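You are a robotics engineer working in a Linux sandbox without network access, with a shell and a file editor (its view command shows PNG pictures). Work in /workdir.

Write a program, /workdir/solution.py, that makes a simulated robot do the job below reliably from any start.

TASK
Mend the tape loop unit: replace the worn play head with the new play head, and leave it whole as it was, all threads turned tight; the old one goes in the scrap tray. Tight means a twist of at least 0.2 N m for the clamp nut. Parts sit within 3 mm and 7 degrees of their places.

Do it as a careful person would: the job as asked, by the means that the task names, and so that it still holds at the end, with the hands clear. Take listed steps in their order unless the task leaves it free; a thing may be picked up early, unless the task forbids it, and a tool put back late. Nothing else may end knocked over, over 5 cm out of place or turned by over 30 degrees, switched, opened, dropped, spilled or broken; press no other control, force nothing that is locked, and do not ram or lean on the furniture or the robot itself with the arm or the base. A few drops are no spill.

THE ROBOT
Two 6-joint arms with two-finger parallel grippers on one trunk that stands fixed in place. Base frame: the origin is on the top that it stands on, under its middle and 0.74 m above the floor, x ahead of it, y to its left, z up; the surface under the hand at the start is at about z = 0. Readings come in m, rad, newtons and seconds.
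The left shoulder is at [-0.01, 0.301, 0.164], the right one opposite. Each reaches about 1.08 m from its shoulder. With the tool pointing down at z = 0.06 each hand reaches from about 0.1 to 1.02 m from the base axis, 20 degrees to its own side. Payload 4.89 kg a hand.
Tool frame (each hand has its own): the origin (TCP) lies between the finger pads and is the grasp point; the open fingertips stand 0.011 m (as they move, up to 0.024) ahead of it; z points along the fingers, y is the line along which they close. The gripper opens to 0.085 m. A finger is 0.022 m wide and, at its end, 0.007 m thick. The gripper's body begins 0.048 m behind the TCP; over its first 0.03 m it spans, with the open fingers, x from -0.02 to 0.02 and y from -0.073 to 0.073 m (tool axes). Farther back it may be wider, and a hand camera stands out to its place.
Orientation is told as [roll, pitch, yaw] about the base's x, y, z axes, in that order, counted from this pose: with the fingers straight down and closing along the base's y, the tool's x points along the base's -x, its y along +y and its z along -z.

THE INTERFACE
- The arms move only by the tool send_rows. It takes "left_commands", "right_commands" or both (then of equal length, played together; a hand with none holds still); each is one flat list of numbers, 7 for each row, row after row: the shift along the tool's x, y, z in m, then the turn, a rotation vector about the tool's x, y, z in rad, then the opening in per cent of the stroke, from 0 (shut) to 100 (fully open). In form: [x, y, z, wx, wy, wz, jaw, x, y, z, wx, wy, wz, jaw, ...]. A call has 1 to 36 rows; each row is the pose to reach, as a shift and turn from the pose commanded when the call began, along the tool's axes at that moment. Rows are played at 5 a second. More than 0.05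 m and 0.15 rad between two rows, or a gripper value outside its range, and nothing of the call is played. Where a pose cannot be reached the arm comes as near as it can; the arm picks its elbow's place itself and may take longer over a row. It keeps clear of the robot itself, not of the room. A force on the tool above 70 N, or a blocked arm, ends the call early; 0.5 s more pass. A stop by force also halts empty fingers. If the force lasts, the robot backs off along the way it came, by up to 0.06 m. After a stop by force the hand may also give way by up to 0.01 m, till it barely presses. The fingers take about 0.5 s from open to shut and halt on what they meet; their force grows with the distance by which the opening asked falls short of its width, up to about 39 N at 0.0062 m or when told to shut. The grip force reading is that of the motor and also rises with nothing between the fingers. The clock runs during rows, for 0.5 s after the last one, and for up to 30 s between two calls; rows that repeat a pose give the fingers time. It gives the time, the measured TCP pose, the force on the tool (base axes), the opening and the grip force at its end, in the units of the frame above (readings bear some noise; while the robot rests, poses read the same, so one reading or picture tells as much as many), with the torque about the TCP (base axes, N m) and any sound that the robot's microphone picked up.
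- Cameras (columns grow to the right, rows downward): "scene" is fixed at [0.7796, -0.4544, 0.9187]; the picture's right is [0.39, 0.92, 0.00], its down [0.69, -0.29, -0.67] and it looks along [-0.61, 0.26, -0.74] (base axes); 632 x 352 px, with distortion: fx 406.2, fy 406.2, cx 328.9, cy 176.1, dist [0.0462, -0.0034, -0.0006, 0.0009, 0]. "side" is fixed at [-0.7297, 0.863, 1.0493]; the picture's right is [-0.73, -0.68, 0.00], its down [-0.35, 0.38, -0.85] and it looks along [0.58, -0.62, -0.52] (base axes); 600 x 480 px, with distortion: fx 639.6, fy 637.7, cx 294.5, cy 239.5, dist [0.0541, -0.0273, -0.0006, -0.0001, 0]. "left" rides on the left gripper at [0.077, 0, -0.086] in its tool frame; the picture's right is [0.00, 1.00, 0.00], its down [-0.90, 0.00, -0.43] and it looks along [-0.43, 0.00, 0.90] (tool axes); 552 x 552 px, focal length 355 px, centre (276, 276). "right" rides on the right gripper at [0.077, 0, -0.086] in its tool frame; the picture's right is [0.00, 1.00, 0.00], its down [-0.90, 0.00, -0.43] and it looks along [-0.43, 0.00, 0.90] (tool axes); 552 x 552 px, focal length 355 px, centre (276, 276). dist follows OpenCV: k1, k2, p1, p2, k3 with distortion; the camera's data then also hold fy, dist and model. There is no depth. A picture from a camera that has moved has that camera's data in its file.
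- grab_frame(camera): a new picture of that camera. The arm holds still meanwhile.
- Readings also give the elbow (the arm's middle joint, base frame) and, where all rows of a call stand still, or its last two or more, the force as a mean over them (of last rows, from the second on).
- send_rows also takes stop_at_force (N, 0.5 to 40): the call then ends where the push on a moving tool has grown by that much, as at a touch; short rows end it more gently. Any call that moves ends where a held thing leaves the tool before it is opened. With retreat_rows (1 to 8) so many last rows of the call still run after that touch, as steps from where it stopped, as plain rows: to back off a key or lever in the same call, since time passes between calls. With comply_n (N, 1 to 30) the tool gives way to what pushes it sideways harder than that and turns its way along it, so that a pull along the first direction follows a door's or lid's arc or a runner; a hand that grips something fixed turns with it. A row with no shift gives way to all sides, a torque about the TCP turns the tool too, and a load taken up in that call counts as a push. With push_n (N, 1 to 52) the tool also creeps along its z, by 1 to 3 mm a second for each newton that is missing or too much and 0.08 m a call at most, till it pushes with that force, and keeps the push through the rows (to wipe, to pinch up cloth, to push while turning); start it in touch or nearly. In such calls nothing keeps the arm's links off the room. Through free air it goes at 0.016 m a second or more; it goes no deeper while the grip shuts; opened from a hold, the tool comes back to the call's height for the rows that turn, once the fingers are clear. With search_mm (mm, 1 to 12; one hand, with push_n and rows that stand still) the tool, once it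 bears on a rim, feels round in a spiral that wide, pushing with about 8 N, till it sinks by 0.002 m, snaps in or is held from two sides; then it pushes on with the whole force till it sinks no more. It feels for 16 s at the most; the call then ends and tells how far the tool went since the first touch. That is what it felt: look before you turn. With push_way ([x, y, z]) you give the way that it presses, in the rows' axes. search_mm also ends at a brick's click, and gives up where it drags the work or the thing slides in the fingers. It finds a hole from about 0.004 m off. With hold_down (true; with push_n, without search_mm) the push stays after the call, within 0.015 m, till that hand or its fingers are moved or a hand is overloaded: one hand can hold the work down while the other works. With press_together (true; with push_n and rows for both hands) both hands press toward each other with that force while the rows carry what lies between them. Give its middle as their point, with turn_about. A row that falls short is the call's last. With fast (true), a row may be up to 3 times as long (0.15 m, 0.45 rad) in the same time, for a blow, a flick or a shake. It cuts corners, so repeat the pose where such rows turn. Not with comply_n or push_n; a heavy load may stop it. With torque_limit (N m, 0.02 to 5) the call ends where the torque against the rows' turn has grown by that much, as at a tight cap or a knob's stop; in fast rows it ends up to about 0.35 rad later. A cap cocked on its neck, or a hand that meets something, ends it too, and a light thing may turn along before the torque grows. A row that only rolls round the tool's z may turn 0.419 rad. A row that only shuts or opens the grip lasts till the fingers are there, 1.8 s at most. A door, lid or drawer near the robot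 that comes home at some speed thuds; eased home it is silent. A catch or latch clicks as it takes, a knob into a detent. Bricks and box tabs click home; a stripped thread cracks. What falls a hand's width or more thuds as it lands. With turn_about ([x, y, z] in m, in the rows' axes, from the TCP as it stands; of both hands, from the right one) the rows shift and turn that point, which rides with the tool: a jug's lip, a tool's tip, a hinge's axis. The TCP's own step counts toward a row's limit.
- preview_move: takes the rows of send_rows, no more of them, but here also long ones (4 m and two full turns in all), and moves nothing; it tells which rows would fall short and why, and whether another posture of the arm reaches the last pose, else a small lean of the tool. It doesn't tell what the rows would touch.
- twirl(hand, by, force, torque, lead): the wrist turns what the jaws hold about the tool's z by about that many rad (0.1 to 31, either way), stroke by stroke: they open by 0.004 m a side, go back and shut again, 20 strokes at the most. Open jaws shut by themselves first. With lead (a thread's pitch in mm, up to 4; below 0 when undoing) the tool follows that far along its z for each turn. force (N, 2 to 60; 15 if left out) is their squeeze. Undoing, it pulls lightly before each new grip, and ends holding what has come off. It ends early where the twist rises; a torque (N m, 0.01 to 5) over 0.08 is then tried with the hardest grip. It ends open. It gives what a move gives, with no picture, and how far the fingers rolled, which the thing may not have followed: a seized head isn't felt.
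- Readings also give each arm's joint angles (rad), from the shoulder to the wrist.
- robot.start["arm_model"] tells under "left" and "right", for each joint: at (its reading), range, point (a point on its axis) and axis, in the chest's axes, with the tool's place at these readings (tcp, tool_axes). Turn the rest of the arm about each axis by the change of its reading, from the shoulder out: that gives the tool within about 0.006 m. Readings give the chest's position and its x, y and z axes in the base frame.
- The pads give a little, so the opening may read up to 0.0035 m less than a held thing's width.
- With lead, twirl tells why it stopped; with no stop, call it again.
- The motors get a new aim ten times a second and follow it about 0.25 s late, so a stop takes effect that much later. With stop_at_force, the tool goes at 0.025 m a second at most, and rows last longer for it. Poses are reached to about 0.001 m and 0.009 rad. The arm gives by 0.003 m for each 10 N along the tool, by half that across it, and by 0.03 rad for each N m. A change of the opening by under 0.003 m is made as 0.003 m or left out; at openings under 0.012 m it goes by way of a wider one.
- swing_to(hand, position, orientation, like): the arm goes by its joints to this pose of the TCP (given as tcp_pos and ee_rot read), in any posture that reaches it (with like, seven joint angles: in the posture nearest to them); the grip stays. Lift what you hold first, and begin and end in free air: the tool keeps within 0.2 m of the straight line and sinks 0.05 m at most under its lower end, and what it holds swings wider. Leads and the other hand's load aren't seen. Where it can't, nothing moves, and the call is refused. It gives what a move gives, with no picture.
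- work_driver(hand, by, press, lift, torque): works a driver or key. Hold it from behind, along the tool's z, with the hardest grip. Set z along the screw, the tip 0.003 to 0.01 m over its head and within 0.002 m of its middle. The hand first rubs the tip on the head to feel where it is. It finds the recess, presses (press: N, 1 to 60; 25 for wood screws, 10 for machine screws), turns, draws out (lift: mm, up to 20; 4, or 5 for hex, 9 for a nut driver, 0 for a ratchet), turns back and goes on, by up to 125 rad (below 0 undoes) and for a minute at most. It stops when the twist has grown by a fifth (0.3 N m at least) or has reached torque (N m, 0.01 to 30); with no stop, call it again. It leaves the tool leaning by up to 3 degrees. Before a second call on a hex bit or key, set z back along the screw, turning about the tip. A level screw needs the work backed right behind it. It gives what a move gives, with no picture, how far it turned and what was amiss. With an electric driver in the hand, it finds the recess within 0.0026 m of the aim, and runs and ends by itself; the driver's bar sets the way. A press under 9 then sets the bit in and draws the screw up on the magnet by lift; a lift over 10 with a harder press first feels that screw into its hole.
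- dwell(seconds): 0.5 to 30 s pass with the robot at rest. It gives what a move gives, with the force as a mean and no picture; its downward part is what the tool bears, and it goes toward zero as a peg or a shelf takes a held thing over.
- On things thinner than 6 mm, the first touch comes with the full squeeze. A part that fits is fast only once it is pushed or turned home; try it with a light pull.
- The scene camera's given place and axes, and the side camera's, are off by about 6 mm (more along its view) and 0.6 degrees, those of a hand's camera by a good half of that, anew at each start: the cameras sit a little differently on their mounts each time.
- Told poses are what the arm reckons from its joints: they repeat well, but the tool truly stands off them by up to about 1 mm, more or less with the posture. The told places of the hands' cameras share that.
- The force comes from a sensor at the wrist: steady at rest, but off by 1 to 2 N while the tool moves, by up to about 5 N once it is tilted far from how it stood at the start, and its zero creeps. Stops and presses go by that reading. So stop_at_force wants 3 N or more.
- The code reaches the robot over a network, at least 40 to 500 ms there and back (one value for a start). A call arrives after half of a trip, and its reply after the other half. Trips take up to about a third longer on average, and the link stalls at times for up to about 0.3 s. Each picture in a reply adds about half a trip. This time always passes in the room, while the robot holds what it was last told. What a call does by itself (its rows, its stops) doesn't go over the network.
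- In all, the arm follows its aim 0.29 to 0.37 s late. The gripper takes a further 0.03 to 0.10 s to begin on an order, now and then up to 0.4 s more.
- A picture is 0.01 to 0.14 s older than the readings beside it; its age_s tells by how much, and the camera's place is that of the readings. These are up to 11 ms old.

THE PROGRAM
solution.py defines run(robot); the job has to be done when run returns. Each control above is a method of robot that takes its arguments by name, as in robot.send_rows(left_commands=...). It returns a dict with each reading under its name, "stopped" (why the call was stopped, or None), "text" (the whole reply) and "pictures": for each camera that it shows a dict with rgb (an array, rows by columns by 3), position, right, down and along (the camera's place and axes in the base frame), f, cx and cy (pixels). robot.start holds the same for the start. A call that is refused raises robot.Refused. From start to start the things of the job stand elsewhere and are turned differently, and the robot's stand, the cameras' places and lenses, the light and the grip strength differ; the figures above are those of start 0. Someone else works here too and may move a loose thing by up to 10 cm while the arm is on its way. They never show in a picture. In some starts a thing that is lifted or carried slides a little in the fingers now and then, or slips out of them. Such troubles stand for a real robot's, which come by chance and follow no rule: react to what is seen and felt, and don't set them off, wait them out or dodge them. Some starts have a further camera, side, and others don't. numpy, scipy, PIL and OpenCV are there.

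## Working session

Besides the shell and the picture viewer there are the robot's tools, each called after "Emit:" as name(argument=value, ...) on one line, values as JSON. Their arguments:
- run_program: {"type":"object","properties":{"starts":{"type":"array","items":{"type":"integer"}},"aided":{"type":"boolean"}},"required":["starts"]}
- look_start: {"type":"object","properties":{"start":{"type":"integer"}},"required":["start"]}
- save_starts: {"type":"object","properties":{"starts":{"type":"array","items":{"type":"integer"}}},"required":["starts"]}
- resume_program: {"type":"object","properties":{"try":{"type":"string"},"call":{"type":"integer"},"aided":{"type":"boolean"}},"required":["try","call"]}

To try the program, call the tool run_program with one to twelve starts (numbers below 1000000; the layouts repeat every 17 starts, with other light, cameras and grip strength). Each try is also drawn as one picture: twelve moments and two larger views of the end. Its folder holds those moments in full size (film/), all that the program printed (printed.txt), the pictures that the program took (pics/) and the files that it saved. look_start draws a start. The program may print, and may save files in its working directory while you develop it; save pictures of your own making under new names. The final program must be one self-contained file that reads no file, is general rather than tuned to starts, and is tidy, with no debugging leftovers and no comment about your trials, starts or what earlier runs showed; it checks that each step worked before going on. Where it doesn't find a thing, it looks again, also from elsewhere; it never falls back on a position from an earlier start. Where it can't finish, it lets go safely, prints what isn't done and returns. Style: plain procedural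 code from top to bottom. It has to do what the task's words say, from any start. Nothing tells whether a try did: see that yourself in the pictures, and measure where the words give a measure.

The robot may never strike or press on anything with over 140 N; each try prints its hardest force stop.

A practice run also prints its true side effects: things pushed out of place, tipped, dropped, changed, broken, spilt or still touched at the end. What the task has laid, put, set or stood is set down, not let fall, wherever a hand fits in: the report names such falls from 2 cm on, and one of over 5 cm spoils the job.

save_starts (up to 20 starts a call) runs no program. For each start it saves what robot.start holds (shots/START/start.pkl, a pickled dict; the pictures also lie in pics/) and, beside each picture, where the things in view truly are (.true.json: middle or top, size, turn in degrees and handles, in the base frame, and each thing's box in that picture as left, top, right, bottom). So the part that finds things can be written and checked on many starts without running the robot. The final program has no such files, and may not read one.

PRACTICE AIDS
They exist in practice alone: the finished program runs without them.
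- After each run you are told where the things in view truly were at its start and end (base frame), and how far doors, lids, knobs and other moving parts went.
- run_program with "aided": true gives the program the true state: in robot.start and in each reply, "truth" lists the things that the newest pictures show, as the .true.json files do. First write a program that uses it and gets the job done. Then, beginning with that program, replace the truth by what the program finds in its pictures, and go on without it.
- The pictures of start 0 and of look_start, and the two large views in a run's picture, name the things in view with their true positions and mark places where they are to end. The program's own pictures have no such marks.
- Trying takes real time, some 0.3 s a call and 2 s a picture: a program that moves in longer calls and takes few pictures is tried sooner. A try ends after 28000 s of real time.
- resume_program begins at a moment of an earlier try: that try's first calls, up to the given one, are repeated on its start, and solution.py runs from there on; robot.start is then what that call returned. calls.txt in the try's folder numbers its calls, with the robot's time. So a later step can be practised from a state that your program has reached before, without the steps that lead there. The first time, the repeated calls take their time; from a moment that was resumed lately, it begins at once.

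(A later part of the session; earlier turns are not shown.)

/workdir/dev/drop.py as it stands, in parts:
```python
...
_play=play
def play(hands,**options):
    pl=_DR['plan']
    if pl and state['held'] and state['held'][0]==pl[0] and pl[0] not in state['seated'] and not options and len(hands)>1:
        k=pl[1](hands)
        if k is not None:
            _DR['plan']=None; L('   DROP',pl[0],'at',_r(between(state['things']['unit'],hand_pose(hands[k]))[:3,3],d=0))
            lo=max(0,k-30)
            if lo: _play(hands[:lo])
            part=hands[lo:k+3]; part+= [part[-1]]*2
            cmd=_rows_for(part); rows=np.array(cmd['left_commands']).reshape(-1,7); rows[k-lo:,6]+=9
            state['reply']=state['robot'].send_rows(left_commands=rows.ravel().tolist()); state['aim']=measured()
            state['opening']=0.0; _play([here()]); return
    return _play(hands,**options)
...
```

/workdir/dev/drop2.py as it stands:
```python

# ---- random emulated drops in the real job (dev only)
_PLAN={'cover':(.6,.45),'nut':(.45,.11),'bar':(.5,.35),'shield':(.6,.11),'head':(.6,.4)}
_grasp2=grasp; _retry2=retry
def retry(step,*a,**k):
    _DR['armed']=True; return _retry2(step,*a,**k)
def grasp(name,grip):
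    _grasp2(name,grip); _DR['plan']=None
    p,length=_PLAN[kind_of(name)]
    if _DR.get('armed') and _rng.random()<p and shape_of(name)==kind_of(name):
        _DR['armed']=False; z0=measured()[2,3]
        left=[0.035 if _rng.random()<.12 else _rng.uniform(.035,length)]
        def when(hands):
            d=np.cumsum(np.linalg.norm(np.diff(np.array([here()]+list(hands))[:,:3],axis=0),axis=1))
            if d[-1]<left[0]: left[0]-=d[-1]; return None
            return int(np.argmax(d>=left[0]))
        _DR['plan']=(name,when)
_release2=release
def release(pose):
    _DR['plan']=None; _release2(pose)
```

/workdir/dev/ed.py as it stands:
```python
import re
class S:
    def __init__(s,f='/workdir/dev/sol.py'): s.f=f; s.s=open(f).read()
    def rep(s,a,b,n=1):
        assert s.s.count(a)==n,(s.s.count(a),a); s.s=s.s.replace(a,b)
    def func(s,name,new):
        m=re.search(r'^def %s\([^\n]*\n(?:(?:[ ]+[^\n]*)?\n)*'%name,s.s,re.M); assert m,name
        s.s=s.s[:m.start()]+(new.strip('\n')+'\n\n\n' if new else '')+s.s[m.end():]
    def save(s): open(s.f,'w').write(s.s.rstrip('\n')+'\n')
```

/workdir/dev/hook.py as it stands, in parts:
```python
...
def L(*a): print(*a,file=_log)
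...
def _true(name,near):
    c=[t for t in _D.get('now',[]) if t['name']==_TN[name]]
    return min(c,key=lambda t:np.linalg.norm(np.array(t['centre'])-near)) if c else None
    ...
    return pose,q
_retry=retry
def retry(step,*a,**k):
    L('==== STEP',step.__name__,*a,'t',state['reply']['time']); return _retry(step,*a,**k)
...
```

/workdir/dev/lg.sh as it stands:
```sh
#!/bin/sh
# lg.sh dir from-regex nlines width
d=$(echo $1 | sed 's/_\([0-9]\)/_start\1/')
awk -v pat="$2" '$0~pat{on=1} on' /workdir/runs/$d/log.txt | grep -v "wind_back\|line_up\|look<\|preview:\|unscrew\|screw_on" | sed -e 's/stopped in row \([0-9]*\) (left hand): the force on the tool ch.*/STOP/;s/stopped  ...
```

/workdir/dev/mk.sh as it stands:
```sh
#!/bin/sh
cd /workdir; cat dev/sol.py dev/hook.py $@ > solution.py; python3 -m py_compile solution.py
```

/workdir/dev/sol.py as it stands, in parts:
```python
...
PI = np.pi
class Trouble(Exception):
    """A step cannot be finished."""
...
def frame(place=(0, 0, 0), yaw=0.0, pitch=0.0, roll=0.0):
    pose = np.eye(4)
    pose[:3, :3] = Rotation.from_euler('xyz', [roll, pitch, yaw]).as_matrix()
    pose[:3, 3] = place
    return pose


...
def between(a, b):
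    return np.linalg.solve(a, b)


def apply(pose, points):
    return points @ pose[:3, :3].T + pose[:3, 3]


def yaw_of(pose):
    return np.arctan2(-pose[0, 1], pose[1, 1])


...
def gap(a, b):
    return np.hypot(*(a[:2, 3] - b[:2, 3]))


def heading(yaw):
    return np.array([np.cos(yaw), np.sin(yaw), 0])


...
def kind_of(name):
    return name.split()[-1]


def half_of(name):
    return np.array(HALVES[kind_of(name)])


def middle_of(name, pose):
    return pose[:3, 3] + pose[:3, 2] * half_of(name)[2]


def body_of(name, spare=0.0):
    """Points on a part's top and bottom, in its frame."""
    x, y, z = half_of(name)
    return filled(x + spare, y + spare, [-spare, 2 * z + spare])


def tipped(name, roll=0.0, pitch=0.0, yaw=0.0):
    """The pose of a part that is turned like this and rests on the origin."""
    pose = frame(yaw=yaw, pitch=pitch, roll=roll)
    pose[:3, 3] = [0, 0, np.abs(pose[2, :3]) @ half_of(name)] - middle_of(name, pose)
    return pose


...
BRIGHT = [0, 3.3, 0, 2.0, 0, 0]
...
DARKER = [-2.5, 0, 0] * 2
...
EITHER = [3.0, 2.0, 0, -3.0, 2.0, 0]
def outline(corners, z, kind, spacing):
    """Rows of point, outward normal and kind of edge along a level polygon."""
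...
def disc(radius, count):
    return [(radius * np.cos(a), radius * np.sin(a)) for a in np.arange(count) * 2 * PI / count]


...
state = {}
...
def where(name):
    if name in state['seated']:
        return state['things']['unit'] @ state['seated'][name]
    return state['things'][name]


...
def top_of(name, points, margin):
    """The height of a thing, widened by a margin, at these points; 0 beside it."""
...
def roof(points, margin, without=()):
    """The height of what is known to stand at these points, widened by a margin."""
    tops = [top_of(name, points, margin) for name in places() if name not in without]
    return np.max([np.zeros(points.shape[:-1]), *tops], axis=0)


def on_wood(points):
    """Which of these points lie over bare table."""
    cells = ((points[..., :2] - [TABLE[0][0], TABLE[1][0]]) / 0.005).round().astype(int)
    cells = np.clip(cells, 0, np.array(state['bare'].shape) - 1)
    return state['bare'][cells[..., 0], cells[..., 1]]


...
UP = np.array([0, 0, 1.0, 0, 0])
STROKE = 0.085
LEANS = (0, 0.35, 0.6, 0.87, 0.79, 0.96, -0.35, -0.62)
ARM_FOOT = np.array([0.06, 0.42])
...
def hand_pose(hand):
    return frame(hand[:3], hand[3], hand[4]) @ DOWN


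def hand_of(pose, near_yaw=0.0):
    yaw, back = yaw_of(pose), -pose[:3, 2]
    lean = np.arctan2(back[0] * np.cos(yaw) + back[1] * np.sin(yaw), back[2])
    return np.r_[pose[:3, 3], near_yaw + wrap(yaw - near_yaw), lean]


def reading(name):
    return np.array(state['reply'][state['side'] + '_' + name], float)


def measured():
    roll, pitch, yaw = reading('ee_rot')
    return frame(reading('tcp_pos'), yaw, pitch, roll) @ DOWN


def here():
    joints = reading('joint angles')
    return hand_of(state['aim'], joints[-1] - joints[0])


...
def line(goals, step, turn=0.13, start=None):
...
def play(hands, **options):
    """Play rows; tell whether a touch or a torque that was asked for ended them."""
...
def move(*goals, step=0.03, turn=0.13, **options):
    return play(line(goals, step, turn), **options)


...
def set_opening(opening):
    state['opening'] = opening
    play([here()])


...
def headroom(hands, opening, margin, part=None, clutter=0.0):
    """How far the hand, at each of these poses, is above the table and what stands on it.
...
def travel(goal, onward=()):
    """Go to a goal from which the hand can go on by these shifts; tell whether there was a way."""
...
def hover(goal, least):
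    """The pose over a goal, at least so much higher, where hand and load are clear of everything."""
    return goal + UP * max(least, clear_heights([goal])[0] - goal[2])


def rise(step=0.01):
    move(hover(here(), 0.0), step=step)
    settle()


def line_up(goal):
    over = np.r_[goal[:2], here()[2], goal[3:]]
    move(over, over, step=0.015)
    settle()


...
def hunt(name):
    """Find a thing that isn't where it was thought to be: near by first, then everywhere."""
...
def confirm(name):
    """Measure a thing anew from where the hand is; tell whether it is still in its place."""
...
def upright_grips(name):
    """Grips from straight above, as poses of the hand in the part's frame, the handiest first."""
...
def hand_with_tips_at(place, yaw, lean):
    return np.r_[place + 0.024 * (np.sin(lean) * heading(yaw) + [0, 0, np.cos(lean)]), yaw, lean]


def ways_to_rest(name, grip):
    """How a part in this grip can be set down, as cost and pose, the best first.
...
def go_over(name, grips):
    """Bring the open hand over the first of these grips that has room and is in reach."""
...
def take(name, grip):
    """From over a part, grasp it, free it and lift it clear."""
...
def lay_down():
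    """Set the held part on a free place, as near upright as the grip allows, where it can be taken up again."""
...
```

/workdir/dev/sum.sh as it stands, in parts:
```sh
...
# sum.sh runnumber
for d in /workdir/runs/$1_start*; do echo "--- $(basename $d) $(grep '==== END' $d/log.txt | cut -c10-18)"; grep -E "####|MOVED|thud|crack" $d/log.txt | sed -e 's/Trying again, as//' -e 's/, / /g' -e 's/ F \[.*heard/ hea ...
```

```bash
cd /workdir/dev; cp sol.py sol_025.py; cat > e24.py <<'EOF'
from ed import S
s=S()
s.rep("""    'nut upside down': np.vstack([outline(disc(0.0123, 16), 0.0085, BRIGHT, 1),
                                  outline(disc(0.008, 12), 0.013, EITHER, 1),
                                  outline(disc(0.0032, 8), 0.013, DARKER, 1)]),
""","")
s.rep("""        'nut upside down': tipped('nut', PI),
""","")
s.rep("""    if quality < 0.4:
        return False
    state['things'][name]""","""    if quality < 0.4:
        return False
    if 'nut' in name:
        pose = pose @ frame(yaw=-np.arctan2(pose[2, 0], pose[2, 1]))
    state['things'][name]""")
s.func('awkward_grips','''
def awkward_grips(name):
    """Grips that only serve to move a part or turn it over, the most useful first."""
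    pose, half = where(name), half_of(name)
    tall, grips = np.abs(pose[2, :3]) @ half, []
    for axis in grip_axes(name):
        across = np.arctan2(-pose[0, axis], pose[1, axis])
        long = np.abs(heading(across) @ pose[:3, :3]) @ half
        # Slanted fingertips must overlap the part, and clear the table after its quarter turn too.
        inset = max(-0.007 if tall < 0.0075 else -0.003, 0.005 - long, (long - 0.02) * (long < 0.04))
        shifts = np.array([0, 1, -1]) * (long / 2 if long > 0.04 else 0.007)
        skews = (0, 0.35, -0.35, 0.6, -0.6) if half.max() < 0.02 else (0,)
        for shift, skew, lean, turn in product(shifts, skews, LEANS, (0, PI)):
            if shift and long < 0.04 and abs(lean) > 0.5:
                continue
            yaw = across + turn + skew
            tips = middle_of(name, pose) + 1.3 * inset * np.sin(lean) * heading(yaw)
            top = top_of(name, tips[None] + shift * heading(across) * (long > 0.04), 0.003)[0]
            tips += shift * heading(across + skew)
            tips[2] = top - (tall if tall > 0.04 and abs(lean) > 0.6 else 0.02)
            hand = hand_with_tips_at(tips, yaw, lean)
            opening = opening_for(name, between(pose, hand_pose(hand)))
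            lift = max(0.0, 0.002 - headroom([hand], opening, 0.004, name)[0])
            overlap = top - tips[2] - lift + 0.011 * abs(np.sin(lean))
            grip = between(pose, hand_pose(hand + lift * UP))
            ways = ways_to_rest(name, grip)
            if ways and overlap > (0.004 if tall < 0.02 else 0.015):
                cost = round(ways[0][0]) + 0.3 * (abs(skew) + abs(pose[2, axis])) + 0.1 * bool(shift)
                grips.append((cost + 0.01 * LEANS.index(lean) + 0.5 * max(0.0, 1 - overlap / 0.009), grip))
    return [grip for _, grip in sorted(grips, key=lambda entry: entry[0])]
''')
s.rep("def awkward_grips(name):",'''def grip_axes(name):
    """The axes of a part along which the fingers could close as it lies."""
    return np.flatnonzero((half_of(name) < 0.036) & (np.abs(where(name)[2, :3]) < 0.75))


def on_edge(name):
    """Whether the bar or the shield stands on its long edge on the table, which no grip can mend."""
    pose = where(name)
    return name in ('bar', 'shield') and abs(pose[2, 1]) > 0.9 and middle_of(name, pose)[2] < 0.02


def awkward_grips(name):''')
s.func('drag_clear','''
def drag_clear(name):
    """Press the shut fingers on a part and drag it to where a grip has room; a part on its edge tips over."""
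    pose = where(name)
    body, tips = apply(pose, body_of(name)), middle_of(name, pose)
    foot, tips[2] = max(0.0, body[:, 2].min()), top_of(name, tips[None], 0.003)[0]
    yaws = [np.arctan2(-pose[0, axis], pose[1, axis]) + turn for axis in grip_axes(name) for turn in (0, PI)]
    grips = np.array([hand_with_tips_at(np.r_[tips[:2], foot + 0.003], yaw, 0) for yaw in yaws])

    def cost(shift):
        swept, length = body + np.linspace(0.1, 1, 16)[:, None, None] * shift[:3], np.linalg.norm(shift)
        blocked = np.max(np.mean(roof(swept, -0.002, [name]) > foot + 0.005, 1))
        cramped = [headroom(grips + shift, 0.045, margin, name).max() < 0 for margin in (0.005, 0.012, 0.025)]
        floor = on_wood(swept[-1]) if foot < 0.008 else roof(swept[-1], 0, [name]) > foot - 0.012
        inward = max(0.0, 0.3 - np.linalg.norm(tips[:2] + shift[:2] - ARM_FOOT))
        lengthwise = abs(shift[:3] @ pose[:3, 0]) / length * on_edge(name)
        return 20 * blocked + np.dot(cramped, [4, 2, 1]) - 4 * floor.mean() + 30 * inward + 8 * (length + lengthwise)

    shifts = [np.r_[way, 0, 0, 0] for distance in (0.03, 0.06, 0.1, 0.16, 0.24) for way in disc(distance, 24)]
    for shift, lean, turn in product(sorted(shifts, key=cost)[:8], (0, 0.35, 0.6), np.arange(12) * PI / 6):
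        goal = hand_with_tips_at(tips + [0, 0, 0.011 * np.sin(lean)], yaw_of(pose) + turn, lean)
        if headroom(line([goal + shift], 0.01, start=goal), 0, 0.004, name).min() < 0:
            continue
        over = hover(goal, 0.04)
        sink = goal - over - 0.012 * UP
        if travel(over, [sink, sink + shift]):
            set_opening(0.0)
            if move(here() + sink, step=0.003, stop_at_force=4):
                play([here()] * 3 + line([here() + shift], 0.008), push_n=5, push_way=(-measured()[2, :3]).tolist())
            rise()
            state['things'][name] = frame(shift[:3]) @ pose
            state['lost'].add(name)
            return
    raise Trouble(f'the hand cannot get at the {name}')
''')
s.func('approach','''
def lies_upside_down(name, grip):
    """From over a nut or the shield, feel whether its narrow boss or its open side is on top."""
    goal, opening = hand_of(where(name) @ grip, here()[3]), opening_for(name, grip)
    state['opening'] = 0.0 if name == 'shield' else opening
    line_up(goal)
    if name == 'shield':
        wrong = not move(goal + 0.0025 * UP, step=0.003, stop_at_force=3)
    else:
        move(goal + 0.008 * UP, step=0.005, stop_at_force=6)
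        set_opening(0.019)
        wrong = reading('grip_width') < 0.021
        set_opening(opening)
    rise()
    return wrong


def approach(name):
    """Bring the hand over an upright grip on a part; if there is none, move or turn the part first."""
    unseen, strayed = frame([9, 9, 0]), False
    for _ in range(16):
        strayed |= name in state['lost'] and kind_of(name) in ('nut', 'shield')
        for missing in ('unit', 'tray', name):
            if missing in state['lost']:
                hunt(missing)
        landmark = 'unit' if name in state['seated'] else name
        grip = go_over(name, upright_grips(name))
        upright = grip is not None
        if not upright and landmark == name and not on_edge(name):
            grip = go_over(name, awkward_grips(name))
        known = where(landmark)
        if grip is None and landmark == name:
            drag_clear(name)
        elif grip is None:
            break
        elif gap(known, unseen) > 0.004 and not confirm(landmark):
            unseen = known
        elif upright and strayed and landmark == name:
            strayed = lies_upside_down(name, grip)
            if strayed:
                state['things'][name], state['shapes'][name] = where(name) @ tipped(name, PI), None
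        elif upright or name == 'worn head':
            return grip
        else:
            take(name, grip)
            lay_down()
    raise Trouble(f'the {name} cannot be brought to hand')
''')
s.rep("""    if width < 0.005 or (not vague and abs(width - 2 * half[axis]) > leeway):
""","""    fitting = 2 * half[axis] - leeway < width < width_in(name, grip) + leeway
    if width < 0.005 or not (vague or fitting):
""")
s.func('opening_for','''
def width_in(name, grip):
    widths = 2 * np.abs(grip[:3, 1]) * half_of(name)
    return np.hypot(*widths[:2]) + widths[2] if 'nut' in name else widths.sum()


def opening_for(name, grip):
    spare = 0.03 if name == 'cover' else 0.008 if 'head' in name and name in state['seated'] else 0.016
    return min(width_in(name, grip) + spare, STROKE)
''')
s.rep("""if not sure or 'head' in name or not (upright or middle_of(name, pose)[2] > 0.04):""","""if not sure or 'head' in name:""")
s.save()
EOF
python3 e24.py
python3 - <<'EOF'
s=open('/workdir/dev/drop.py').read()
s=s.replace("rows[k-lo:,6]+=9","rows[k-lo:,6]=min(100,100*(float(reading('grip_width'))+.008)/STROKE)")
s=s.replace("part=hands[lo:k+3]; part+= [part[-1]]*2","part=hands[lo:k+3]; part+= [part[-1]]*3")
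s=s.replace("state['opening']=0.0; _play([here()]); return","state['opening']=0.0; _play([here()]); L('   DROP FAILED'); return _play(hands[k+2:] or hands[-1:])")
open('/workdir/dev/drop.py','w').write(s)
EOF
cat drop.py | sed -n 8,22p; sh mk.sh dev/drop.py dev/drop2.py; cat res.py
```

```text
    return abs(p[0])<.15+m and -.078-m<p[1]<.102+m
_play=play
def play(hands,**options):
    pl=_DR['plan']
    if pl and state['held'] and state['held'][0]==pl[0] and pl[0] not in state['seated'] and not options and len(hands)>1:
        k=pl[1](hands)
        if k is not None:
            _DR['plan']=None; L('   DROP',pl[0],'at',_r(between(state['things']['unit'],hand_pose(hands[k]))[:3,3],d=0))
            lo=max(0,k-30)
            if lo: _play(hands[:lo])
            part=hands[lo:k+3]; part+= [part[-1]]*3
            cmd=_rows_for(part); rows=np.array(cmd['left_commands']).reshape(-1,7); rows[k-lo:,6]=min(100,100*(float(reading('grip_width'))+.008)/STROKE)
            state['reply']=state['robot'].send_rows(left_commands=rows.ravel().tolist()); state['aim']=measured()
            state['opening']=0.0; _play([here()]); L('   DROP FAILED'); return _play(hands[k+2:] or hands[-1:])
    return _play(hands,**options)
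# res.py run pic codefile : solution.py that restores the state saved with that picture and runs body() from codefile
import sys,pickle,base64,zlib,re,subprocess
run,n,code=sys.argv[1].replace('_','_start'),int(sys.argv[2]),sys.argv[3]
d=pickle.load(open(f'/workdir/runs/{run}/v{n:03d}.pkl','rb'))
call=[l.split()[0] for l in open(f'/workdir/runs/{run}/log.txt') if re.search(r'PIC %d$'%n,l)][0]
blob=base64.b64encode(zlib.compress(pickle.dumps(d['state']))).decode()
open('/workdir/tmp/x.py','w').write(f'''
import base64,zlib
def _run(robot):
    state.update(_pk.loads(zlib.decompress(base64.b64decode("{blob}"))),robot=robot)
    _D['n']={call}; _D['pic']={n}
    state['reply']=robot.dwell(seconds=0.5)
    body()
'''+open(code).read())
subprocess.run(['sh','/workdir/dev/mk.sh','/workdir/tmp/x.py']); print('resume',run,'call',call)
```

```bash
cd /workdir/dev; python3 - <<'EOF'
from ed import S
s=S()
s.rep("""        set_opening(0.019)
        wrong = reading('grip_width') < 0.021""","""        set_opening(0.018)
        wrong = reading('grip_width') < 0.02""")
s.save()
EOF
cat > rec.sh <<'EOF'
#!/bin/sh
# rec.sh run : one line per recovery event
for d in /workdir/runs/$1_start$2*; do echo "--- $(basename $d) $(grep '==== END' $d/log.txt | cut -c10-18)"; awk '
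/DROP/{printf "\n%s %s:", $2 $3, substr($0,index($0,"["))}
/OUTLINE/{q=substr($0,index($0," q ")+3,4); e=index($0,"ERR"); printf " O%s%s", q, e?substr($0,e+3,index(substr($0,e)," tilt")+5):""}
/FIND .* r 0.(02|13|2|5) /&&on{s=substr($0,index($0," r ")+3); printf " F%s", substr(s,1,index(s,"[")-2)}
/OUTLINE/{on=1} /==== STEP/{on=0}
/drag_clear.*push_n/{printf " DRAG"}
/PROBE/{printf " P:%s", $3}
/release<lay_down/&&on&&/set_opening/{printf " LAY"}
/####/&&!/slipped/{printf " #%s", substr($0,23,42)}
/Traceback/{printf " CRASH"}
END{print ""}' $d/log.txt | sed -e 's/\.0\b//g;s/, / /g;s/ tilt / t/g;s/ q / /g' | cut -c1-${3:-230} | grep -v "^$"; done
EOF
python3 - <<'EOF'
s=open('/workdir/dev/hook.py').read()
s=s.replace("_retry=retry\n","""_lud=lies_upside_down
def lies_upside_down(name,grip):
    r=_lud(name,grip); t=_true(name,middle_of(name,where(name))); L('   PROBE',kind_of(name),'%s/t%s'%(r,t and t['tilt'])); return r
_retry=retry
""",1)
open('/workdir/dev/hook.py','w').write(s)
EOF
sh mk.sh dev/drop.py dev/drop2.py
```

```text
(no output)
```

Emit:
run_program(starts=[1,2,3,4,5,7,11,15], aided=true)

```text
start 1: the program ran to its end; ended at 1085 s after 670 calls; force stops 0; side effects: none; picture: runs/026_start1/film.png
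truly, at the start (base frame, m): tape loop unit middle [0.216, 0.124, 0.066], turned -90.0 degrees; new play head middle [0.219, 0.33, 0.009], turned 7.0 degrees; head cover middle [0.204, 0.124, 0.105], turned -90.0 degrees; echo scrap top [0.205, -0.172, 0.004], turned -63.0 degrees; echo leaflet middle [0.469, 0.101, 0.133], turned -80.0 degrees; purple mini lead middle [0.395, 0.607, 0.011]; purple mini plug middle [0.549, 0.607, 0.014], turned -90.0 degrees; red mini lead middle [0.395, 0.639, 0.011]; red mini plug middle [0.549, 0.639, 0.014], turned -90.0 degrees; left lead board middle [0.395, 0.655, 0.004], turned -90.0 degrees; green mini lead middle [0.395, 0.671, 0.011]
truly, at the end (base frame, m): tape loop unit middle [0.216, 0.124, 0.066], turned -90.0 degrees; erase head middle [0.203, 0.159, 0.091], turned -90.0 degrees; record head middle [0.204, 0.123, 0.091], turned -90.0 degrees; new play head middle [0.203, 0.087, 0.091], turned -90.0 degrees; head shield middle [0.203, 0.123, 0.103], turned -89.0 degrees; clamp bar middle [0.204, 0.124, 0.113], turned -90.0 degrees; clamp nut middle [0.268, 0.201, 0.088], turned -137.0 degrees; clamp nut middle [0.338, 0.559, 0.013], turned 94.0 degrees; head cover middle [0.575, 0.416, 0.033], turned -45.0 degrees; worn play head middle [0.203, -0.172, 0.019], turned -153.0 degrees; echo scrap top [0.205, -0.172, 0.004], turned -63.0 degrees; echo leaflet middle [0.469, 0.101, 0.133], turned -80.0 degrees; spare head pad middle [0.216, 0.392, 0.006], turned -86.0 degrees
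Stopped, as the right nut is nowhere to be seen. Not done: fit the right nut; fit the left nut; fit the cover.

start 2: the program ran to its end; ended at 520 s after 347 calls; force stops 0; side effects: none; picture: runs/026_start2/film.png
truly, at the start (base frame, m): tape loop unit middle [0.177, 0.099, 0.066], turned -92.0 degrees; new play head middle [0.196, 0.325, 0.027], turned -113.0 degrees; head cover middle [0.165, 0.099, 0.105], turned -92.0 degrees; echo scrap top [0.158, -0.247, 0.004], turned -104.0 degrees; echo leaflet middle [0.44, -0.031, 0.133], turned -77.0 degrees; purple mini plug middle [0.499, 0.557, 0.014], turned -90.0 degrees; red mini plug middle [0.499, 0.589, 0.014], turned -90.0 degrees; green mini plug middle [0.499, 0.621, 0.014], turned -90.0 degrees; orange mini plug middle [0.499, 0.653, 0.014], turned -90.0 degrees; purple mini lead middle [0.345, 0.557, 0.011]; red mini lead middle [0.345, 0.589, 0.011]; green mini lead middle [0.345, 0.621, 0.011]; left lead board middle [0.345, 0.605, 0.004], turned -90.0 degrees; orange mini lead middle [0.345, 0.653, 0.011]
truly, at the end (base frame, m): tape loop unit middle [0.177, 0.099, 0.066], turned -92.0 degrees; erase head middle [0.166, 0.135, 0.091], turned -92.0 degrees; record head middle [0.165, 0.099, 0.091], turned -92.0 degrees; new play head middle [0.386, 0.315, 0.015], turned -91.0 degrees; head shield middle [0.165, 0.099, 0.103], turned -92.0 degrees; clamp bar middle [0.165, 0.099, 0.113], turned -92.0 degrees; clamp nut middle [0.168, 0.177, 0.124], turned -92.0 degrees; clamp nut middle [0.163, 0.021, 0.124], turned -92.0 degrees; head cover middle [0.305, 0.301, 0.033], turned -29.0 degrees; worn play head middle [0.164, 0.063, 0.091], turned -92.0 degrees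; echo scrap top [0.158, -0.247, 0.004], turned -104.0 degrees
Stopped, as the fingers did not close on the cover, time after time. Not done: take off the cover; look at the

start 3: the program ran to its end; ended at 325 s after 206 calls; force stops 0; side effects: none; picture: runs/026_start3/film.png
truly, at the start (base frame, m): tape loop unit middle [0.157, 0.052, 0.066], turned -88.0 degrees; new play head middle [0.236, 0.359, 0.009], turned 158.0 degrees; head cover middle [0.145, 0.052, 0.105], turned -88.0 degrees; echo scrap top [0.217, -0.296, 0.004], turned -84.0 degrees; echo leaflet middle [0.466, -0.059, 0.133], turned -84.0 degrees
truly, at the end (base frame, m): tape loop unit middle [0.157, 0.052, 0.066], turned -88.0 degrees; new play head middle [0.35, 0.264, 0.015], turned 88.0 degrees; head shield middle [0.145, 0.052, 0.103], turned -88.0 degrees; clamp bar middle [0.145, 0.052, 0.113], turned -88.0 degrees; clamp nut middle [0.148, -0.026, 0.124], turned -88.0 degrees; head cover middle [0.176, 0.079, 0.123], turned -70.0 degrees; echo scrap top [0.217, -0.296, 0.004], turned -84.0 degrees; spare head pad middle [0.214, 0.298, 0.006], turned -114.0 degrees; purple mini lead middle [0.395, 0.507, 0.011]
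Stopped, as a move ended early: stopped in row 3 (left hand): the held thing left the tool; the commanded pose

start 4: the program ran to its end; ended at 417 s after 287 calls; force stops 0; side effects: none; picture: runs/026_start4/film.png
truly, at the start (base frame, m): tape loop unit middle [0.218, 0.125, 0.066], turned -86.0 degrees; new play head middle [0.273, 0.374, 0.015], turned -28.0 degrees; head cover middle [0.206, 0.124, 0.105], turned -86.0 degrees; echo scrap top [0.242, -0.211, 0.004], turned -59.0 degrees; echo leaflet middle [0.492, 0.104, 0.133], turned -96.0 degrees; purple mini lead middle [0.395, 0.607, 0.011]; red mini lead middle [0.395, 0.639, 0.011]; purple mini plug middle [0.549, 0.607, 0.014], turned -90.0 degrees; left lead board middle [0.395, 0.655, 0.004], turned -90.0 degrees; green mini lead middle [0.395, 0.671, 0.011]; red mini plug middle [0.549, 0.639, 0.014], turned -90.0 degrees; green mini plug middle [0.549, 0.671, 0.014], turned -90.0 degrees; orange mini lead middle [0.395, 0.703, 0.011]; orange mini plug middle [0.549, 0.703, 0.014], turned -90.0 degrees; orange mini plug middle [0.242, 0.703, 0.014], turned 90.0 degrees; spare head pad middle [0.225, 0.393, 0.006], turned -93.0 degrees
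truly, at the end (base frame, m): 
Stopped, as the fingers did not close on the cover, time after time. Not done: take off the cover; look at the

start 5: the program ran to its end; ended at 2747 s after 1667 calls; force stops 0; side effects: none; picture: runs/026_start5/film.png
truly, at the start (base frame, m): tape loop unit middle [0.215, 0.029, 0.066], turned -108.0 degrees; new play head middle [0.279, 0.333, 0.015], turned -112.0 degrees; head cover middle [0.203, 0.033, 0.105], turned -108.0 degrees; echo scrap top [0.247, -0.288, 0.004], turned -69.0 degrees; red kids t-shirt middle [0.452, -0.518, 0.044], its own corners (two of the hem, then the upper outer ends) [[0.446, -0.458, 0.01], [0.46, -0.519, 0.006], [0.349, -0.561, 0.005], [0.534, -0.471, 0.005]], the middle of its top edge [0.422, -0.563, 0.009], 16% lying open; echo leaflet middle [0.495, -0.013, 0.133], turned -98.0 degrees; merch bin middle [0.44, -0.513, 0.043], turned -90.0 degrees
truly, at the end (base frame, m): tape loop unit middle [0.215, 0.029, 0.066], turned -108.0 degrees; new play head middle [0.192, -0.002, 0.091], turned -108.0 degrees; head cover middle [0.203, 0.033, 0.105], turned 72.0 degrees; worn play head middle [0.245, -0.29, 0.019], turned 110.0 degrees; echo scrap top [0.247, -0.288, 0.004], turned -69.0 degrees; spare head pad middle [0.233, 0.302, 0.006], turned -86.0 degrees; purple mini lead middle [0.395, 0.507, 0.011]

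start 7: the program ran to its end; ended at 2157 s after 1484 calls; force stops 0; side effects: none; picture: runs/026_start7/film.png
truly, at the start (base frame, m): tape loop unit middle [0.172, 0.089, 0.066], turned -83.0 degrees; new play head middle [0.273, 0.403, 0.009], turned 65.0 degrees; head cover middle [0.16, 0.088, 0.105], turned -83.0 degrees; echo scrap top [0.233, -0.19, 0.004], turned -75.0 degrees; echo leaflet middle [0.464, 0.057, 0.133], turned -80.0 degrees
truly, at the end (base frame, m): tape loop unit middle [0.172, 0.09, 0.066], turned -83.0 degrees; erase head middle [0.156, 0.124, 0.091], turned -83.0 degrees; record head middle [0.161, 0.088, 0.091], turned -83.0 degrees; new play head middle [0.165, 0.052, 0.091], turned -83.0 degrees; head shield middle [0.16, 0.087, 0.103], turned -83.0 degrees; clamp bar middle [0.161, 0.089, 0.113], turned 97.0 degrees; clamp nut middle [0.19, 0.153, 0.083], turned -38.0 degrees; clamp nut middle [0.17, 0.011, 0.124], turned -43.0 degrees; head cover middle [0.369, 0.522, 0.033], turned 1.0 degrees; worn play head middle [0.231, -0.189, 0.013], turned -75.0 degrees; echo scrap top [0.234, -0.19, 0.004], turned -75.0 degrees; echo leaflet middle [0.464, 0.057, 0.133], turned -80.0 degrees; spare head pad middle [0.216, 0.429, 0.006], turned -92.0 degrees
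Stopped, as the fingers did not close on the left nut, time after time. Not done: fit the left nut; fit the co

start 11: the program ran to its end; ended at 1842 s after 979 calls; force stops 1, the hardest at 70 N; side effects: none; picture: runs/026_start11/film.png
truly, at the start (base frame, m): tape loop unit middle [0.198, 0.034, 0.066], turned -89.0 degrees; new play head middle [0.29, 0.335, 0.011], turned 82.0 degrees; head cover middle [0.186, 0.033, 0.105], turned -89.0 degrees; echo scrap top [0.243, -0.311, 0.004], turned -115.0 degrees; echo leaflet middle [0.493, -0.051, 0.133], turned -107.0 degrees; red kids t-shirt middle [0.452, -0.518, 0.044], its own corners (two of the hem, then the upper outer ends) [[0.446, -0.458, 0.01], [0.46, -0.519, 0.006], [0.349, -0.561, 0.005], [0.534, -0.471, 0.005]], the middle of its top edge [0.422, -0.563, 0.009], 16% lying open; scrap tray middle [0.243, -0.311, 0.011], turned -115.0 degrees; purple mini plug middle [0.549, 0.507, 0.014], turned -90.0 degrees
truly, at the end (base frame, m): tape loop unit middle [0.198, 0.034, 0.066], turned -89.0 degrees; new play head middle [0.187, -0.003, 0.091], turned -89.0 degrees; head cover middle [0.186, 0.033, 0.105], turned 91.0 degrees; worn play head middle [0.233, -0.307, 0.013], turned -24.0 degrees; echo scrap top [0.243, -0.311, 0.004], turned -115.0 degrees; spare head pad middle [0.229, 0.337, 0.006], turned -96.0 degrees; purple mini lead middle [0.395, 0.507, 0.011]

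start 15: the program ran to its end; ended at 769 s after 534 calls; force stops 0; side effects: none; picture: runs/026_start15/film.png
truly, at the start (base frame, m): tape loop unit middle [0.225, 0.116, 0.066], turned -79.0 degrees; new play head middle [0.261, 0.415, 0.009], turned 97.0 degrees; head cover middle [0.213, 0.113, 0.105], turned -79.0 degrees; echo scrap top [0.264, -0.169, 0.004], turned -92.0 degrees; echo leaflet middle [0.506, 0.101, 0.133], turned -90.0 degrees; purple mini lead middle [0.395, 0.607, 0.011]; purple mini plug middle [0.549, 0.607, 0.014], turned -90.0 degrees; red mini lead middle [0.395, 0.639, 0.011]; red mini plug middle [0.549, 0.639, 0.014], turned -90.0 degrees; left lead board middle [0.395, 0.655, 0.004], turned -90.0 degrees; green mini lead middle [0.395, 0.671, 0.011]; green mini plug middle [0.549, 0.671, 0.014], turned -90.0 degrees; orange mini lead middle [0.395, 0.703, 0.011]; orange mini plug middle [0.549, 0.703, 0.014], turned -90.0 degrees; purple mini plug middle [0.242, 0.607, 0.014], turned 90.0 degrees; red mini plug middle [0.242, 0.639, 0.014], turned 90.0 degrees
truly, at the end (base frame, m): tape loop unit middle [0.224, 0.116, 0.066], turned -79.0 degrees; erase head middle [0.206, 0.149, 0.091], turned -79.0 degrees; record head middle [0.213, 0.113, 0.091], turned -79.0 degrees; new play head middle [0.38, 0.428, 0.015], turned 90.0 degrees; head shield middle [0.213, 0.113, 0.103], turned -79.0 degrees; clamp bar middle [0.213, 0.113, 0.113], turned -79.0 degrees; clamp nut middle [0.455, 0.4, 0.013], turned 134.0 degrees; clamp nut middle [0.228, 0.037, 0.124], turned -79.0 degrees; head cover middle [0.346, 0.323, 0.033], turned -73.0 degrees; worn play head middle [0.22, 0.078, 0.091],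 turned -79.0 degrees; echo scrap top [0.264, -0.169, 0.004], turned -92.0 degrees; echo leaflet middle [0.506, 0.101, 0.133], turned -90.0 degrees; spare head pad middle [0.208, 0.389, 0.006], turned -76.0 degrees
Stopped, as the left nut is nowhere to be seen. Not done: take off the left nut; take off the right nut; take
```

```bash
cd /workdir; sh dev/rec.sh 026 "" 330
```

```text
--- 026_start1 t 1084.9 
rightnut [78 48 131]: O2.66 [-1 -1 -4] t0 2 F0.02 0.97 nut P:False/t0
rightnut [78 41 172]: O1.77 [-1 -1 -3] t0 2 F0.02 0.96 nut P:True/t0 # the fingers did not close on the right nu F0.13 0.10 nut O0.84 F0.02 0.17 nut F0.2 0.20 nut F0.5 0.54 nut F0.13 0.12 nut O-0 F0.2 0.07 nut F0.5 0.48 nut F0.5 0.41 nut #right nut is nowhere to be seen. Not done:
--- 026_start11 t 1842.2 
coverat [-81 46 202]: O4.80 [4 0 9] t8 3 F0.02 0.68 cover
leftnut [-78 29 172]: O3.55 [51 147 -37] t0 2 F0.02 0.52 nut F0.13 0.78 nut P:True/t180 # a move ended early: stopped in row 1 (lef
rightnut [49 55 121]: O3.79 [0 -1 0] t0 2 F0.02 0.98 nut P:False/t0
wornhead [179 67 124]: O1.96 [0 1 1] t90  F0.02 0.39 head on its side # the fingers did not close on the worn hea O2.02 [-1 1 7] t90  F0.02 0.31 head on its back
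rightnut [52 51 135]: O1.17 [-0 -0 3] t0 2 F0.02 0.98 nut P:True/t0 P:True/t180 P:True/t0 P:True/tNone # the fingers met something on their way to F0.13 0.80 nut P:True/tNone P:False/t0
leftnut [-249 125 53]: O1.97 [121 326 -114] t0 2 F0.02 0.98 nut P:False/t0
coverat [-387 210 78]: O1.16 [6 3 12] t0 1 F0.02 0.94 cover
--- 026_start15 t 768.6 m
coverat [-182 148 131]: O2.88 [5 -0 11] t0 2 F0.02 0.81 cover
leftnut [-36 49 148]: O1.10 [1 140 -40] t0 2 F0.02 0.73 nut DRAG O1.40 [-7 169 -46] t0 2 F0.02 0.00 nut DRAG O1.48 [-4 182 -46] t0 2 F0.02 0.62 nut P:True/t180 # the fingers did not close on the left nut F0.13 0.23 nut O1.03 [245 402 -113] t0 2 F0.02 0.13 nut F0.13 0.31 nut O0.93 [227 366 -113] t0 1 F0.02 0.09 nut F0.2 0.11 nut 
--- 026_start2 t 519.6 m
newhead [-231 59 67]: O0.45 [7 1 -3] t0 2 F0.02 0.97 head F0.13 0.98 head
coverat [-193 134 167]: O3.18 [2 0 18] t90  F0.02 0.37 cover on its side # the fingers did not close on the cover. O3.20 [1 1 19] t90  F0.02 0.37 cover on its side # the fingers did not close on the cover. O3.19 [5 2 19] t90  F0.02 0.35 cover on its side # the fingers did not close on the cover. O3.39 [2 1 23] t90  F0.02 0.35 co
--- 026_start3 t 324.6 m
coverat [-29 20 201]: O3.58 [6 3 -10] t49  F0.02 0.26 cover O3.56 [5 5 -6] t48  F0.02 0.28 cover O3.49 [5 1 -0] t46  F0.02 0.24 cover #ve ended early: stopped in row 3 (left han
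--- 026_start4 t 417.3 m
coverat [-150 107 167]: O2.81 F0.02 0.23 cover # the fingers did not close on the cover. O2.81 F0.02 0.22 cover upside down # the fingers did not close on the cover. O2.99 F0.02 0.21 cover # the fingers did not close on the cover. O2.82 F0.02 0.22 cover # the fingers did not close on the cover. O2.84 F0.02 0.22 cover # the finge
--- 026_start5 t 2746.6 
barat [-237 10 136]: O3.41 F0.02 0.50 bar F0.13 0.99 bar
shieldat [0 44 145]: O2.30 [2 -0 -2] t42  F0.02 0.00 shield DRAG O4.09 [0 1 -1] t19  F0.02 0.00 shield DRAG O3.30 [-0 1 2] t6 2 F0.02 0.69 shield DRAG O2.48 [-0 2 8] t180 F0.02 0.72 shield P:True/t180 P:False/t0
wornhead [112 98 153]: O2.09 [-2 0 1] t90  F0.02 0.44 head on its side # the tray was not where it had been. F0.13 0.95 tray F0.13 0.95 head on its side # the worn head did not reach the floor of  F0.13 0.84 head # a move ended early: out of reach.
shieldat [-444 127 64]: O1.52 F0.02 0.98 shield P:False/t0
barat [-301 46 59]: O2.30 F0.02 1.00 bar
rightnut [78 44 145]: O1.63 [-1 -0 -3] t0 2 F0.02 0.96 nut P:True/t0 O0.99 F0.02 0.18 nut F0.2 0.24 nut F0.5 0.36 nut F0.5 0.40 nut F0.13 0.78 nut P:True/t180 P:False/t0 O2.76 F0.02 0.97 nut # a move ended early: stopped in row 1 (lef
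leftnut [-78 45 146]: O1.24 [94 133 -37] t0 3 F0.02 0.89 nut P:False/t0
coverat [-317 82 107]: O1.55 [2 3 9] t90  F0.02 0.69 cover on its side
--- 026_start7 t 2157.3 
leftnut [-65 50 153]: O3.26 [26 150 -39] t0 2 F0.02 0.98 nut # a move ended early: stopped in row 1 (lef
barat [-145 142 171]: O3.40 F0.02 0.99 bar DRAG F0.13 0.99 bar O1.43 F0.02 1.00 bar
shieldat [1 66 133]: O4.65 [-0 -0 1] t0 2 F0.02 0.98 shield P:False/t0
wornhead [49 20 167]: O3.27 F0.02 0.00 head # the fingers did not close on the worn hea O1.30 F0.02 0.00 head
barat [-325 303 103]: O1.14 F0.02 0.46 bar F0.13 0.99 bar O0.27 [-4 5 -40] t0 2 F0.2 0.00 nut F0.5 0.59 nut F0.13 0.27 nut O0.00 [756 177 -103] t0 1 F0.2 0.19 nut F0.5 0.58 nut P:True/t0 # the fingers did not close on the left nut F0.13 0.22 nut O-0 [728 189 -105] t0 2 F0.2 0.26 nut F0.5 0.54 nut F0.13 0.21 nut O0.00 [775 195 -1
```

```bash
cd /workdir; grep -h -B5 "PROBE nut" runs/026_start{1,11,5,15}/log.txt | grep -E "PROBE|set_opening<lies" | awk 'NR%3!=2' | sed -e 's/set_opening<lies_upside_down<approach//;s/, / /g;s/ F .* w / w /' | cut -c1-100 | paste - - | head -20
```

```text
307 t482 set_opening<lies_upside_down<lies_upside_down 1  [249.0 44.9 115.1] [0.0 -0.29] w 24.8  	   PROBE nut False/t0
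494 t837 set_opening<lies_upside_down<lies_upside_down 1  [254.5 45.1 118.1] [-0.0 -0.83] w 18.5  	   PROBE nut True/t0
226 t413 set_opening<lies_upside_down<lies_upside_down 1  [484.5 297.1 34.1] [0.0 -0.78] w 18.5  	   PROBE nut True/t180
341 t636 set_opening<lies_upside_down<lies_upside_down 1  [240.9 -16.3 116.2] [0.0 0.07] w 24.1  	   PROBE nut False/t0
610 t1099 set_opening<lies_upside_down<lies_upside_down 1  [248.4 -11.4 118.4] [0.0 -0.77] w 17.9  	   PROBE nut True/t0
645 t1172 set_opening<lies_upside_down<lies_upside_down 1  [349.1 282.1 34.0] [0.0 -0.79] w 17.9  	   PROBE nut True/t180
679 t1238 set_opening<lies_upside_down<lies_upside_down 1  [350.7 280.5 36.7] [0.0 -0.78] w 17.9  	   PROBE nut True/t0
713 t1305 set_opening<lies_upside_down<lies_upside_down 1  [349.8 281.2 34.5] [0.0 -0.78] w 18.5  	   PROBE nut True/tNone
732 t1338 set_opening<lies_upside_down<lies_upside_down 1  [349.7 281.5 33.7] [-0.0 -0.78] w 17.9  	   PROBE nut True/tNone
766 t1405 set_opening<lies_upside_down<lies_upside_down 1  [350.0 280.8 34.1] [0.01 -0.79] w 24.4  	   PROBE nut False/t0
864 t1606 set_opening<lies_upside_down<lies_upside_down 1  [307.9 281.0 33.3] [0.0 -0.37] w 24.9  	   PROBE nut False/t0
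871 t1573 set_opening<lies_upside_down<lies_upside_down 1  [225.7 -55.1 118.0] [0.0 -0.41] w 17.5  h	   PROBE nut True/t0
1292 t2032 set_opening<lies_upside_down<lies_upside_down 1  [430.6 459.7 33.6] [0.0 -0.79] w 17.5  h	   PROBE nut True/t180
1360 t2132 set_opening<lies_upside_down<lies_upside_down 1  [350.5 204.9 34.2] [0.0 -0.78] w 24.5  h	   PROBE nut False/t0
1506 t2421 set_opening<lies_upside_down<lies_upside_down 1  [274.9 92.5 115.5] [0.0 -0.44] w 24.5  h	   PROBE nut False/t0
290 t468 set_opening<lies_upside_down<lies_upside_down 1  [363.7 506.9 33.9] [0.0 -0.78] w 18.3  	   PROBE nut True/t180
```

```bash
cd /workdir; for r in 2 4; do sh dev/lg.sh 026_$r "DROP cover" 22 170; echo; done
```

```text
   DROP cover at [-193 134 167]
142 t187 travel<bring_over<lay_down 30  [309.1 289.6 140.2] [-0 -0.82] F [-0.2 -0.3 0.4] w 59.8 IH [6 -20 94] y18 t90 heard: thud
143 t188 travel<bring_over<lay_down 1  [309.1 289.6 140.2] [0 -0.82] F [0.1 -0.1 0.3] w 0 IH [6 -19 94] y18 t90 
####  Trying again as the cover slipped out of the fingers.
144 t190 rise 7  [309.1 289.5 206.3] [0 -0.82] F [0.2 -0.2 -0.3] w 0  
146 t196 travel<compare<hunt 22  [162.4 50.9 227.3] [0.1 1.54] F [-0.5 0.3 -0.2] w 85.1  
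149 t200 travel<compare<hunt 16  [148.3 98.7 226.6] [0.1 -0.03] F [0 -0.3 0.4] w 85.1  
152 t205 travel<compare<hunt 16  [165.1 144.4 227] [0.09 -1.6] F [0.3 -0.1 0] w 85.1  
155 t210 travel<compare<hunt 16  [181.1 96.9 226.9] [0.1 3.1] F [-0.5 0.2 0.1] w 85.1  
158 t217 travel<compare<hunt 28  [550 349.5 420.4] [0.3 -0] F [0.3 -0.1 -0.2] w 85.1  
161 t220 travel<compare<hunt 8  [360 329.7 419.9] [0.2 0] F [0.4 0 -0.3] w 85.1  
164 t224 travel<compare<hunt 12  [300.1 -0.5 420.3] [0.15 0] F [0.3 0 0] w 85.1  
167 t227 travel<compare<hunt 8  [270.1 -220.3 359.9] [0.16 -0] F [0.5 -0.2 -0.3] w 85.1  
   OUTLINE cover r 0.2 q 3.18 [293 281 51] tilt 43 ERR [2 0 18] tilt 90 2.3s
170 t234 travel<look_at<compare 16  [297.8 278.9 164.7] [0.2 -0.54] F [0.2 -0.1 -0.2] w 85.1  
173 t237 travel<look_at<compare 10  [298.1 282.6 165.5] [0.2 0.36] F [-0.3 -0.1 -0.5] w 85.1  
176 t241 travel<look_at<compare 16  [294.5 276.9 164.9] [0.2 -1.44] F [1 -0.3 0] w 85.1  
   FIND cover r 0.02 q 0.37 cover on its side [303.8 311.1 26] -28.6 ERR [-2.7 1.6] 0.4 tilt 90 0.3s
179 t246 travel<go_over<approach 12  [293.3 281.5 162.8] [-0 -0.38] F [0.2 -0.1 -0.1] w 85.1  
181 t250 grasp<grasp 13 {saf: 6} [293.4 281.4 98.3] [-0 -0.37] F [0.2 -0.1 -0.2] w 85.1  
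182 t252 so<grasp<grasp 1  [293.4 281.4 98.2] [-0 -0.37] F [0 -0.3 0.1] w 0  
183 t253 so<grasp<grasp 1  [293.3 281.4 98.2] [-0 -0.37] F [0.3 -0.4 -0.1] w 84.7  

   DROP cover at [-150 107 167]
82 t103 travel<bring_over<lay_down 24  [311.7 298.7 159] [-0 -1.52] F [-0.1 -0.7 0.2] w 61.2  
83 t105 travel<bring_over<lay_down 1  [311.6 298.6 158.9] [-0 -1.52] F [-0.1 -0.6 0.2] w 0  
####  Trying again as the cover slipped out of the fingers.
84 t107 rise 7  [311.7 298.6 224.7] [-0 -1.52] F [0 0.3 -0.8] w 0  
86 t114 travel<compare<hunt 28  [212 81.9 228.1] [0.1 1.65] F [0.7 -0.1 0.4] w 85.3  
89 t118 travel<compare<hunt 16  [191.3 127.1 227.4] [0.1 0.07] F [0.3 -0.2 0.2] w 85.3  
92 t122 travel<compare<hunt 16  [205 174.5 226.8] [0.1 -1.5] F [-0.5 -0.2 0.4] w 85.3  
95 t127 travel<compare<hunt 16  [224.8 128.6 227.1] [0.1 -3.07] F [-0.1 0.1 0] w 85.3  
98 t133 travel<compare<hunt 26  [549.9 350.3 420.7] [0.3 0] F [-0.2 0.2 0.3] w 85.3  
101 t136 travel<compare<hunt 8  [360.2 330.2 419.2] [0.2 0] F [0.2 0.2 0.4] w 85.3  
104 t139 travel<compare<hunt 12  [299.1 0.1 420.9] [0.15 -0] F [0 0 0.5] w 85.3  
107 t142 travel<compare<hunt 8  [269.6 -220.7 360.8] [0.15 -0] F [0.2 0.3 0] w 85.3  
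   OUTLINE cover r 0.2 q 2.81 [383 288 64] tilt 65  2.7s
110 t149 travel<look_at<compare 16  [385.2 286.9 177.5] [0.2 -0.38] F [-0.2 -0.3 0.2] w 85.3  
113 t152 travel<look_at<compare 10  [387.6 291.1 183] [0.2 0.51] F [-0.3 -0.2 0.3] w 85.3  
116 t156 travel<look_at<compare 16  [384.4 282.8 177.7] [0.2 -1.29] F [-0.1 0 -0.1] w 85.3  
   FIND cover r 0.02 q 0.23 cover [405.2 280.3 0] -100.7  0.4s
119 t158 travel<go_over<approach 6  [383.2 288 169.5] [-0 -1.65] F [-0.3 0.2 0.7] w 85.3  
121 t163 grasp<grasp 14 {saf: 6} [383 288.3 100.2] [0 -1.65] F [0.4 0.2 1] w 85.3  
122 t165 so<grasp<grasp 1  [383 288.3 100.1] [0 -1.64] F [0.1 0.1 1] w 0  
123 t166 so<grasp<grasp 1  [383 288.3 100.1] [0 -1.64] F [0.2 0.1 0.7] w 85.3  
```

```bash
cd /workdir; grep -B6 "PROBE nut True/t0" runs/026_start{1,11,5}/log.txt | cut -d/ -f3- | sed -e 's/log.txt-//;s/, / /g' | cut -c1-230 | head -24
```

```text
   FIND right nut r 0.008 q 0.75 nut [253.7 45.3 81.5] -92.8 ERR [-0.3 -0.7] -19.8 tilt 0 0.0s
492 t832 move<line_up<lies_upside_down 2  [253.6 45.7 177.6] [0.0 -0.84] F [0.8 0.2 1.1] T 0.0 w 41.3  
493 t836 move<lies_upside_down<lies_upside_down 13 {'stop_at_force': 6} [253.8 45.2 115.7] [0.0 -0.84] F [0.5 0.8 0.8] T -0.01 w 41.3  
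494 t837 set_opening<lies_upside_down<lies_upside_down 1  [254.5 45.1 118.1] [-0.0 -0.83] F [-0.1 3.5 8.6] T -0.01 w 18.5  
495 t839 set_opening<lies_upside_down<lies_upside_down 1  [254.5 45.1 118.2] [0.0 -0.83] F [-0.2 0.9 0.7] T -0.02 w 41.3  
496 t841 move<rise<lies_upside_down 7  [253.8 45.3 178.1] [0.0 -0.84] F [-0.2 0.2 0.9] T -0.03 w 41.3  
log.txt:   PROBE nut True/t0
--
   FIND right nut r 0.008 q 0.80 nut [248.1 -11.5 81.5] 1.0 ERR [0.1 0.5] 29.0 tilt 0 0.0s
608 t1093 move<line_up<lies_upside_down 2  [248.4 -11.6 178.4] [0.0 -0.77] F [-0.1 -0.2 -0.1] T 0.02 w 40.9  
609 t1097 move<lies_upside_down<lies_upside_down 13 {'stop_at_force': 6} [248.1 -11.4 115.5] [0.0 -0.77] F [0.1 -0.7 -0.1] T 0.01 w 40.9  
610 t1099 set_opening<lies_upside_down<lies_upside_down 1  [248.4 -11.4 118.4] [0.0 -0.77] F [-0.6 -0.4 6.7] T 0.01 w 17.9  
611 t1100 set_opening<lies_upside_down<lies_upside_down 1  [248.5 -11.5 118.5] [0.0 -0.77] F [0.5 -0.6 -0.4] T 0.01 w 41.2  
612 t1103 move<rise<lies_upside_down 7  [247.9 -10.9 178.5] [0.0 -0.77] F [0.0 0.4 -0.1] T 0.0 w 41.2  
log.txt:   PROBE nut True/t0
--
   FIND right nut r 0.11 q 1.03 nut [350.4 280.4 0.0] -0.0 ERR [0.4 0.4] 19.0 tilt 0 0.0s
677 t1234 move<line_up<lies_upside_down 2  [349.9 280.0 75.5] [-0.0 -0.78] F [-0.2 -0.6 -0.2] T 0.0 w 40.9  
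678 t1236 move<lies_upside_down<lies_upside_down 9 {'stop_at_force': 6} [350.1 280.2 34.2] [-0.0 -0.78] F [0.2 -1.0 0.2] T 0.0 w 40.9  
679 t1238 set_opening<lies_upside_down<lies_upside_down 1  [350.7 280.5 36.7] [0.0 -0.78] F [0.4 -2.4 6.9] T 0.02 w 17.9  
680 t1240 set_opening<lies_upside_down<lies_upside_down 1  [350.8 280.5 36.9] [0.0 -0.78] F [0.4 -0.3 -0.7] T 0.0 w 40.9  
681 t1241 move<rise<lies_upside_down 3  [349.8 280.6 59.6] [0.0 -0.78] F [0.4 -0.2 -0.9] T 0.0 w 40.9  
log.txt:   PROBE nut True/t0
--
```

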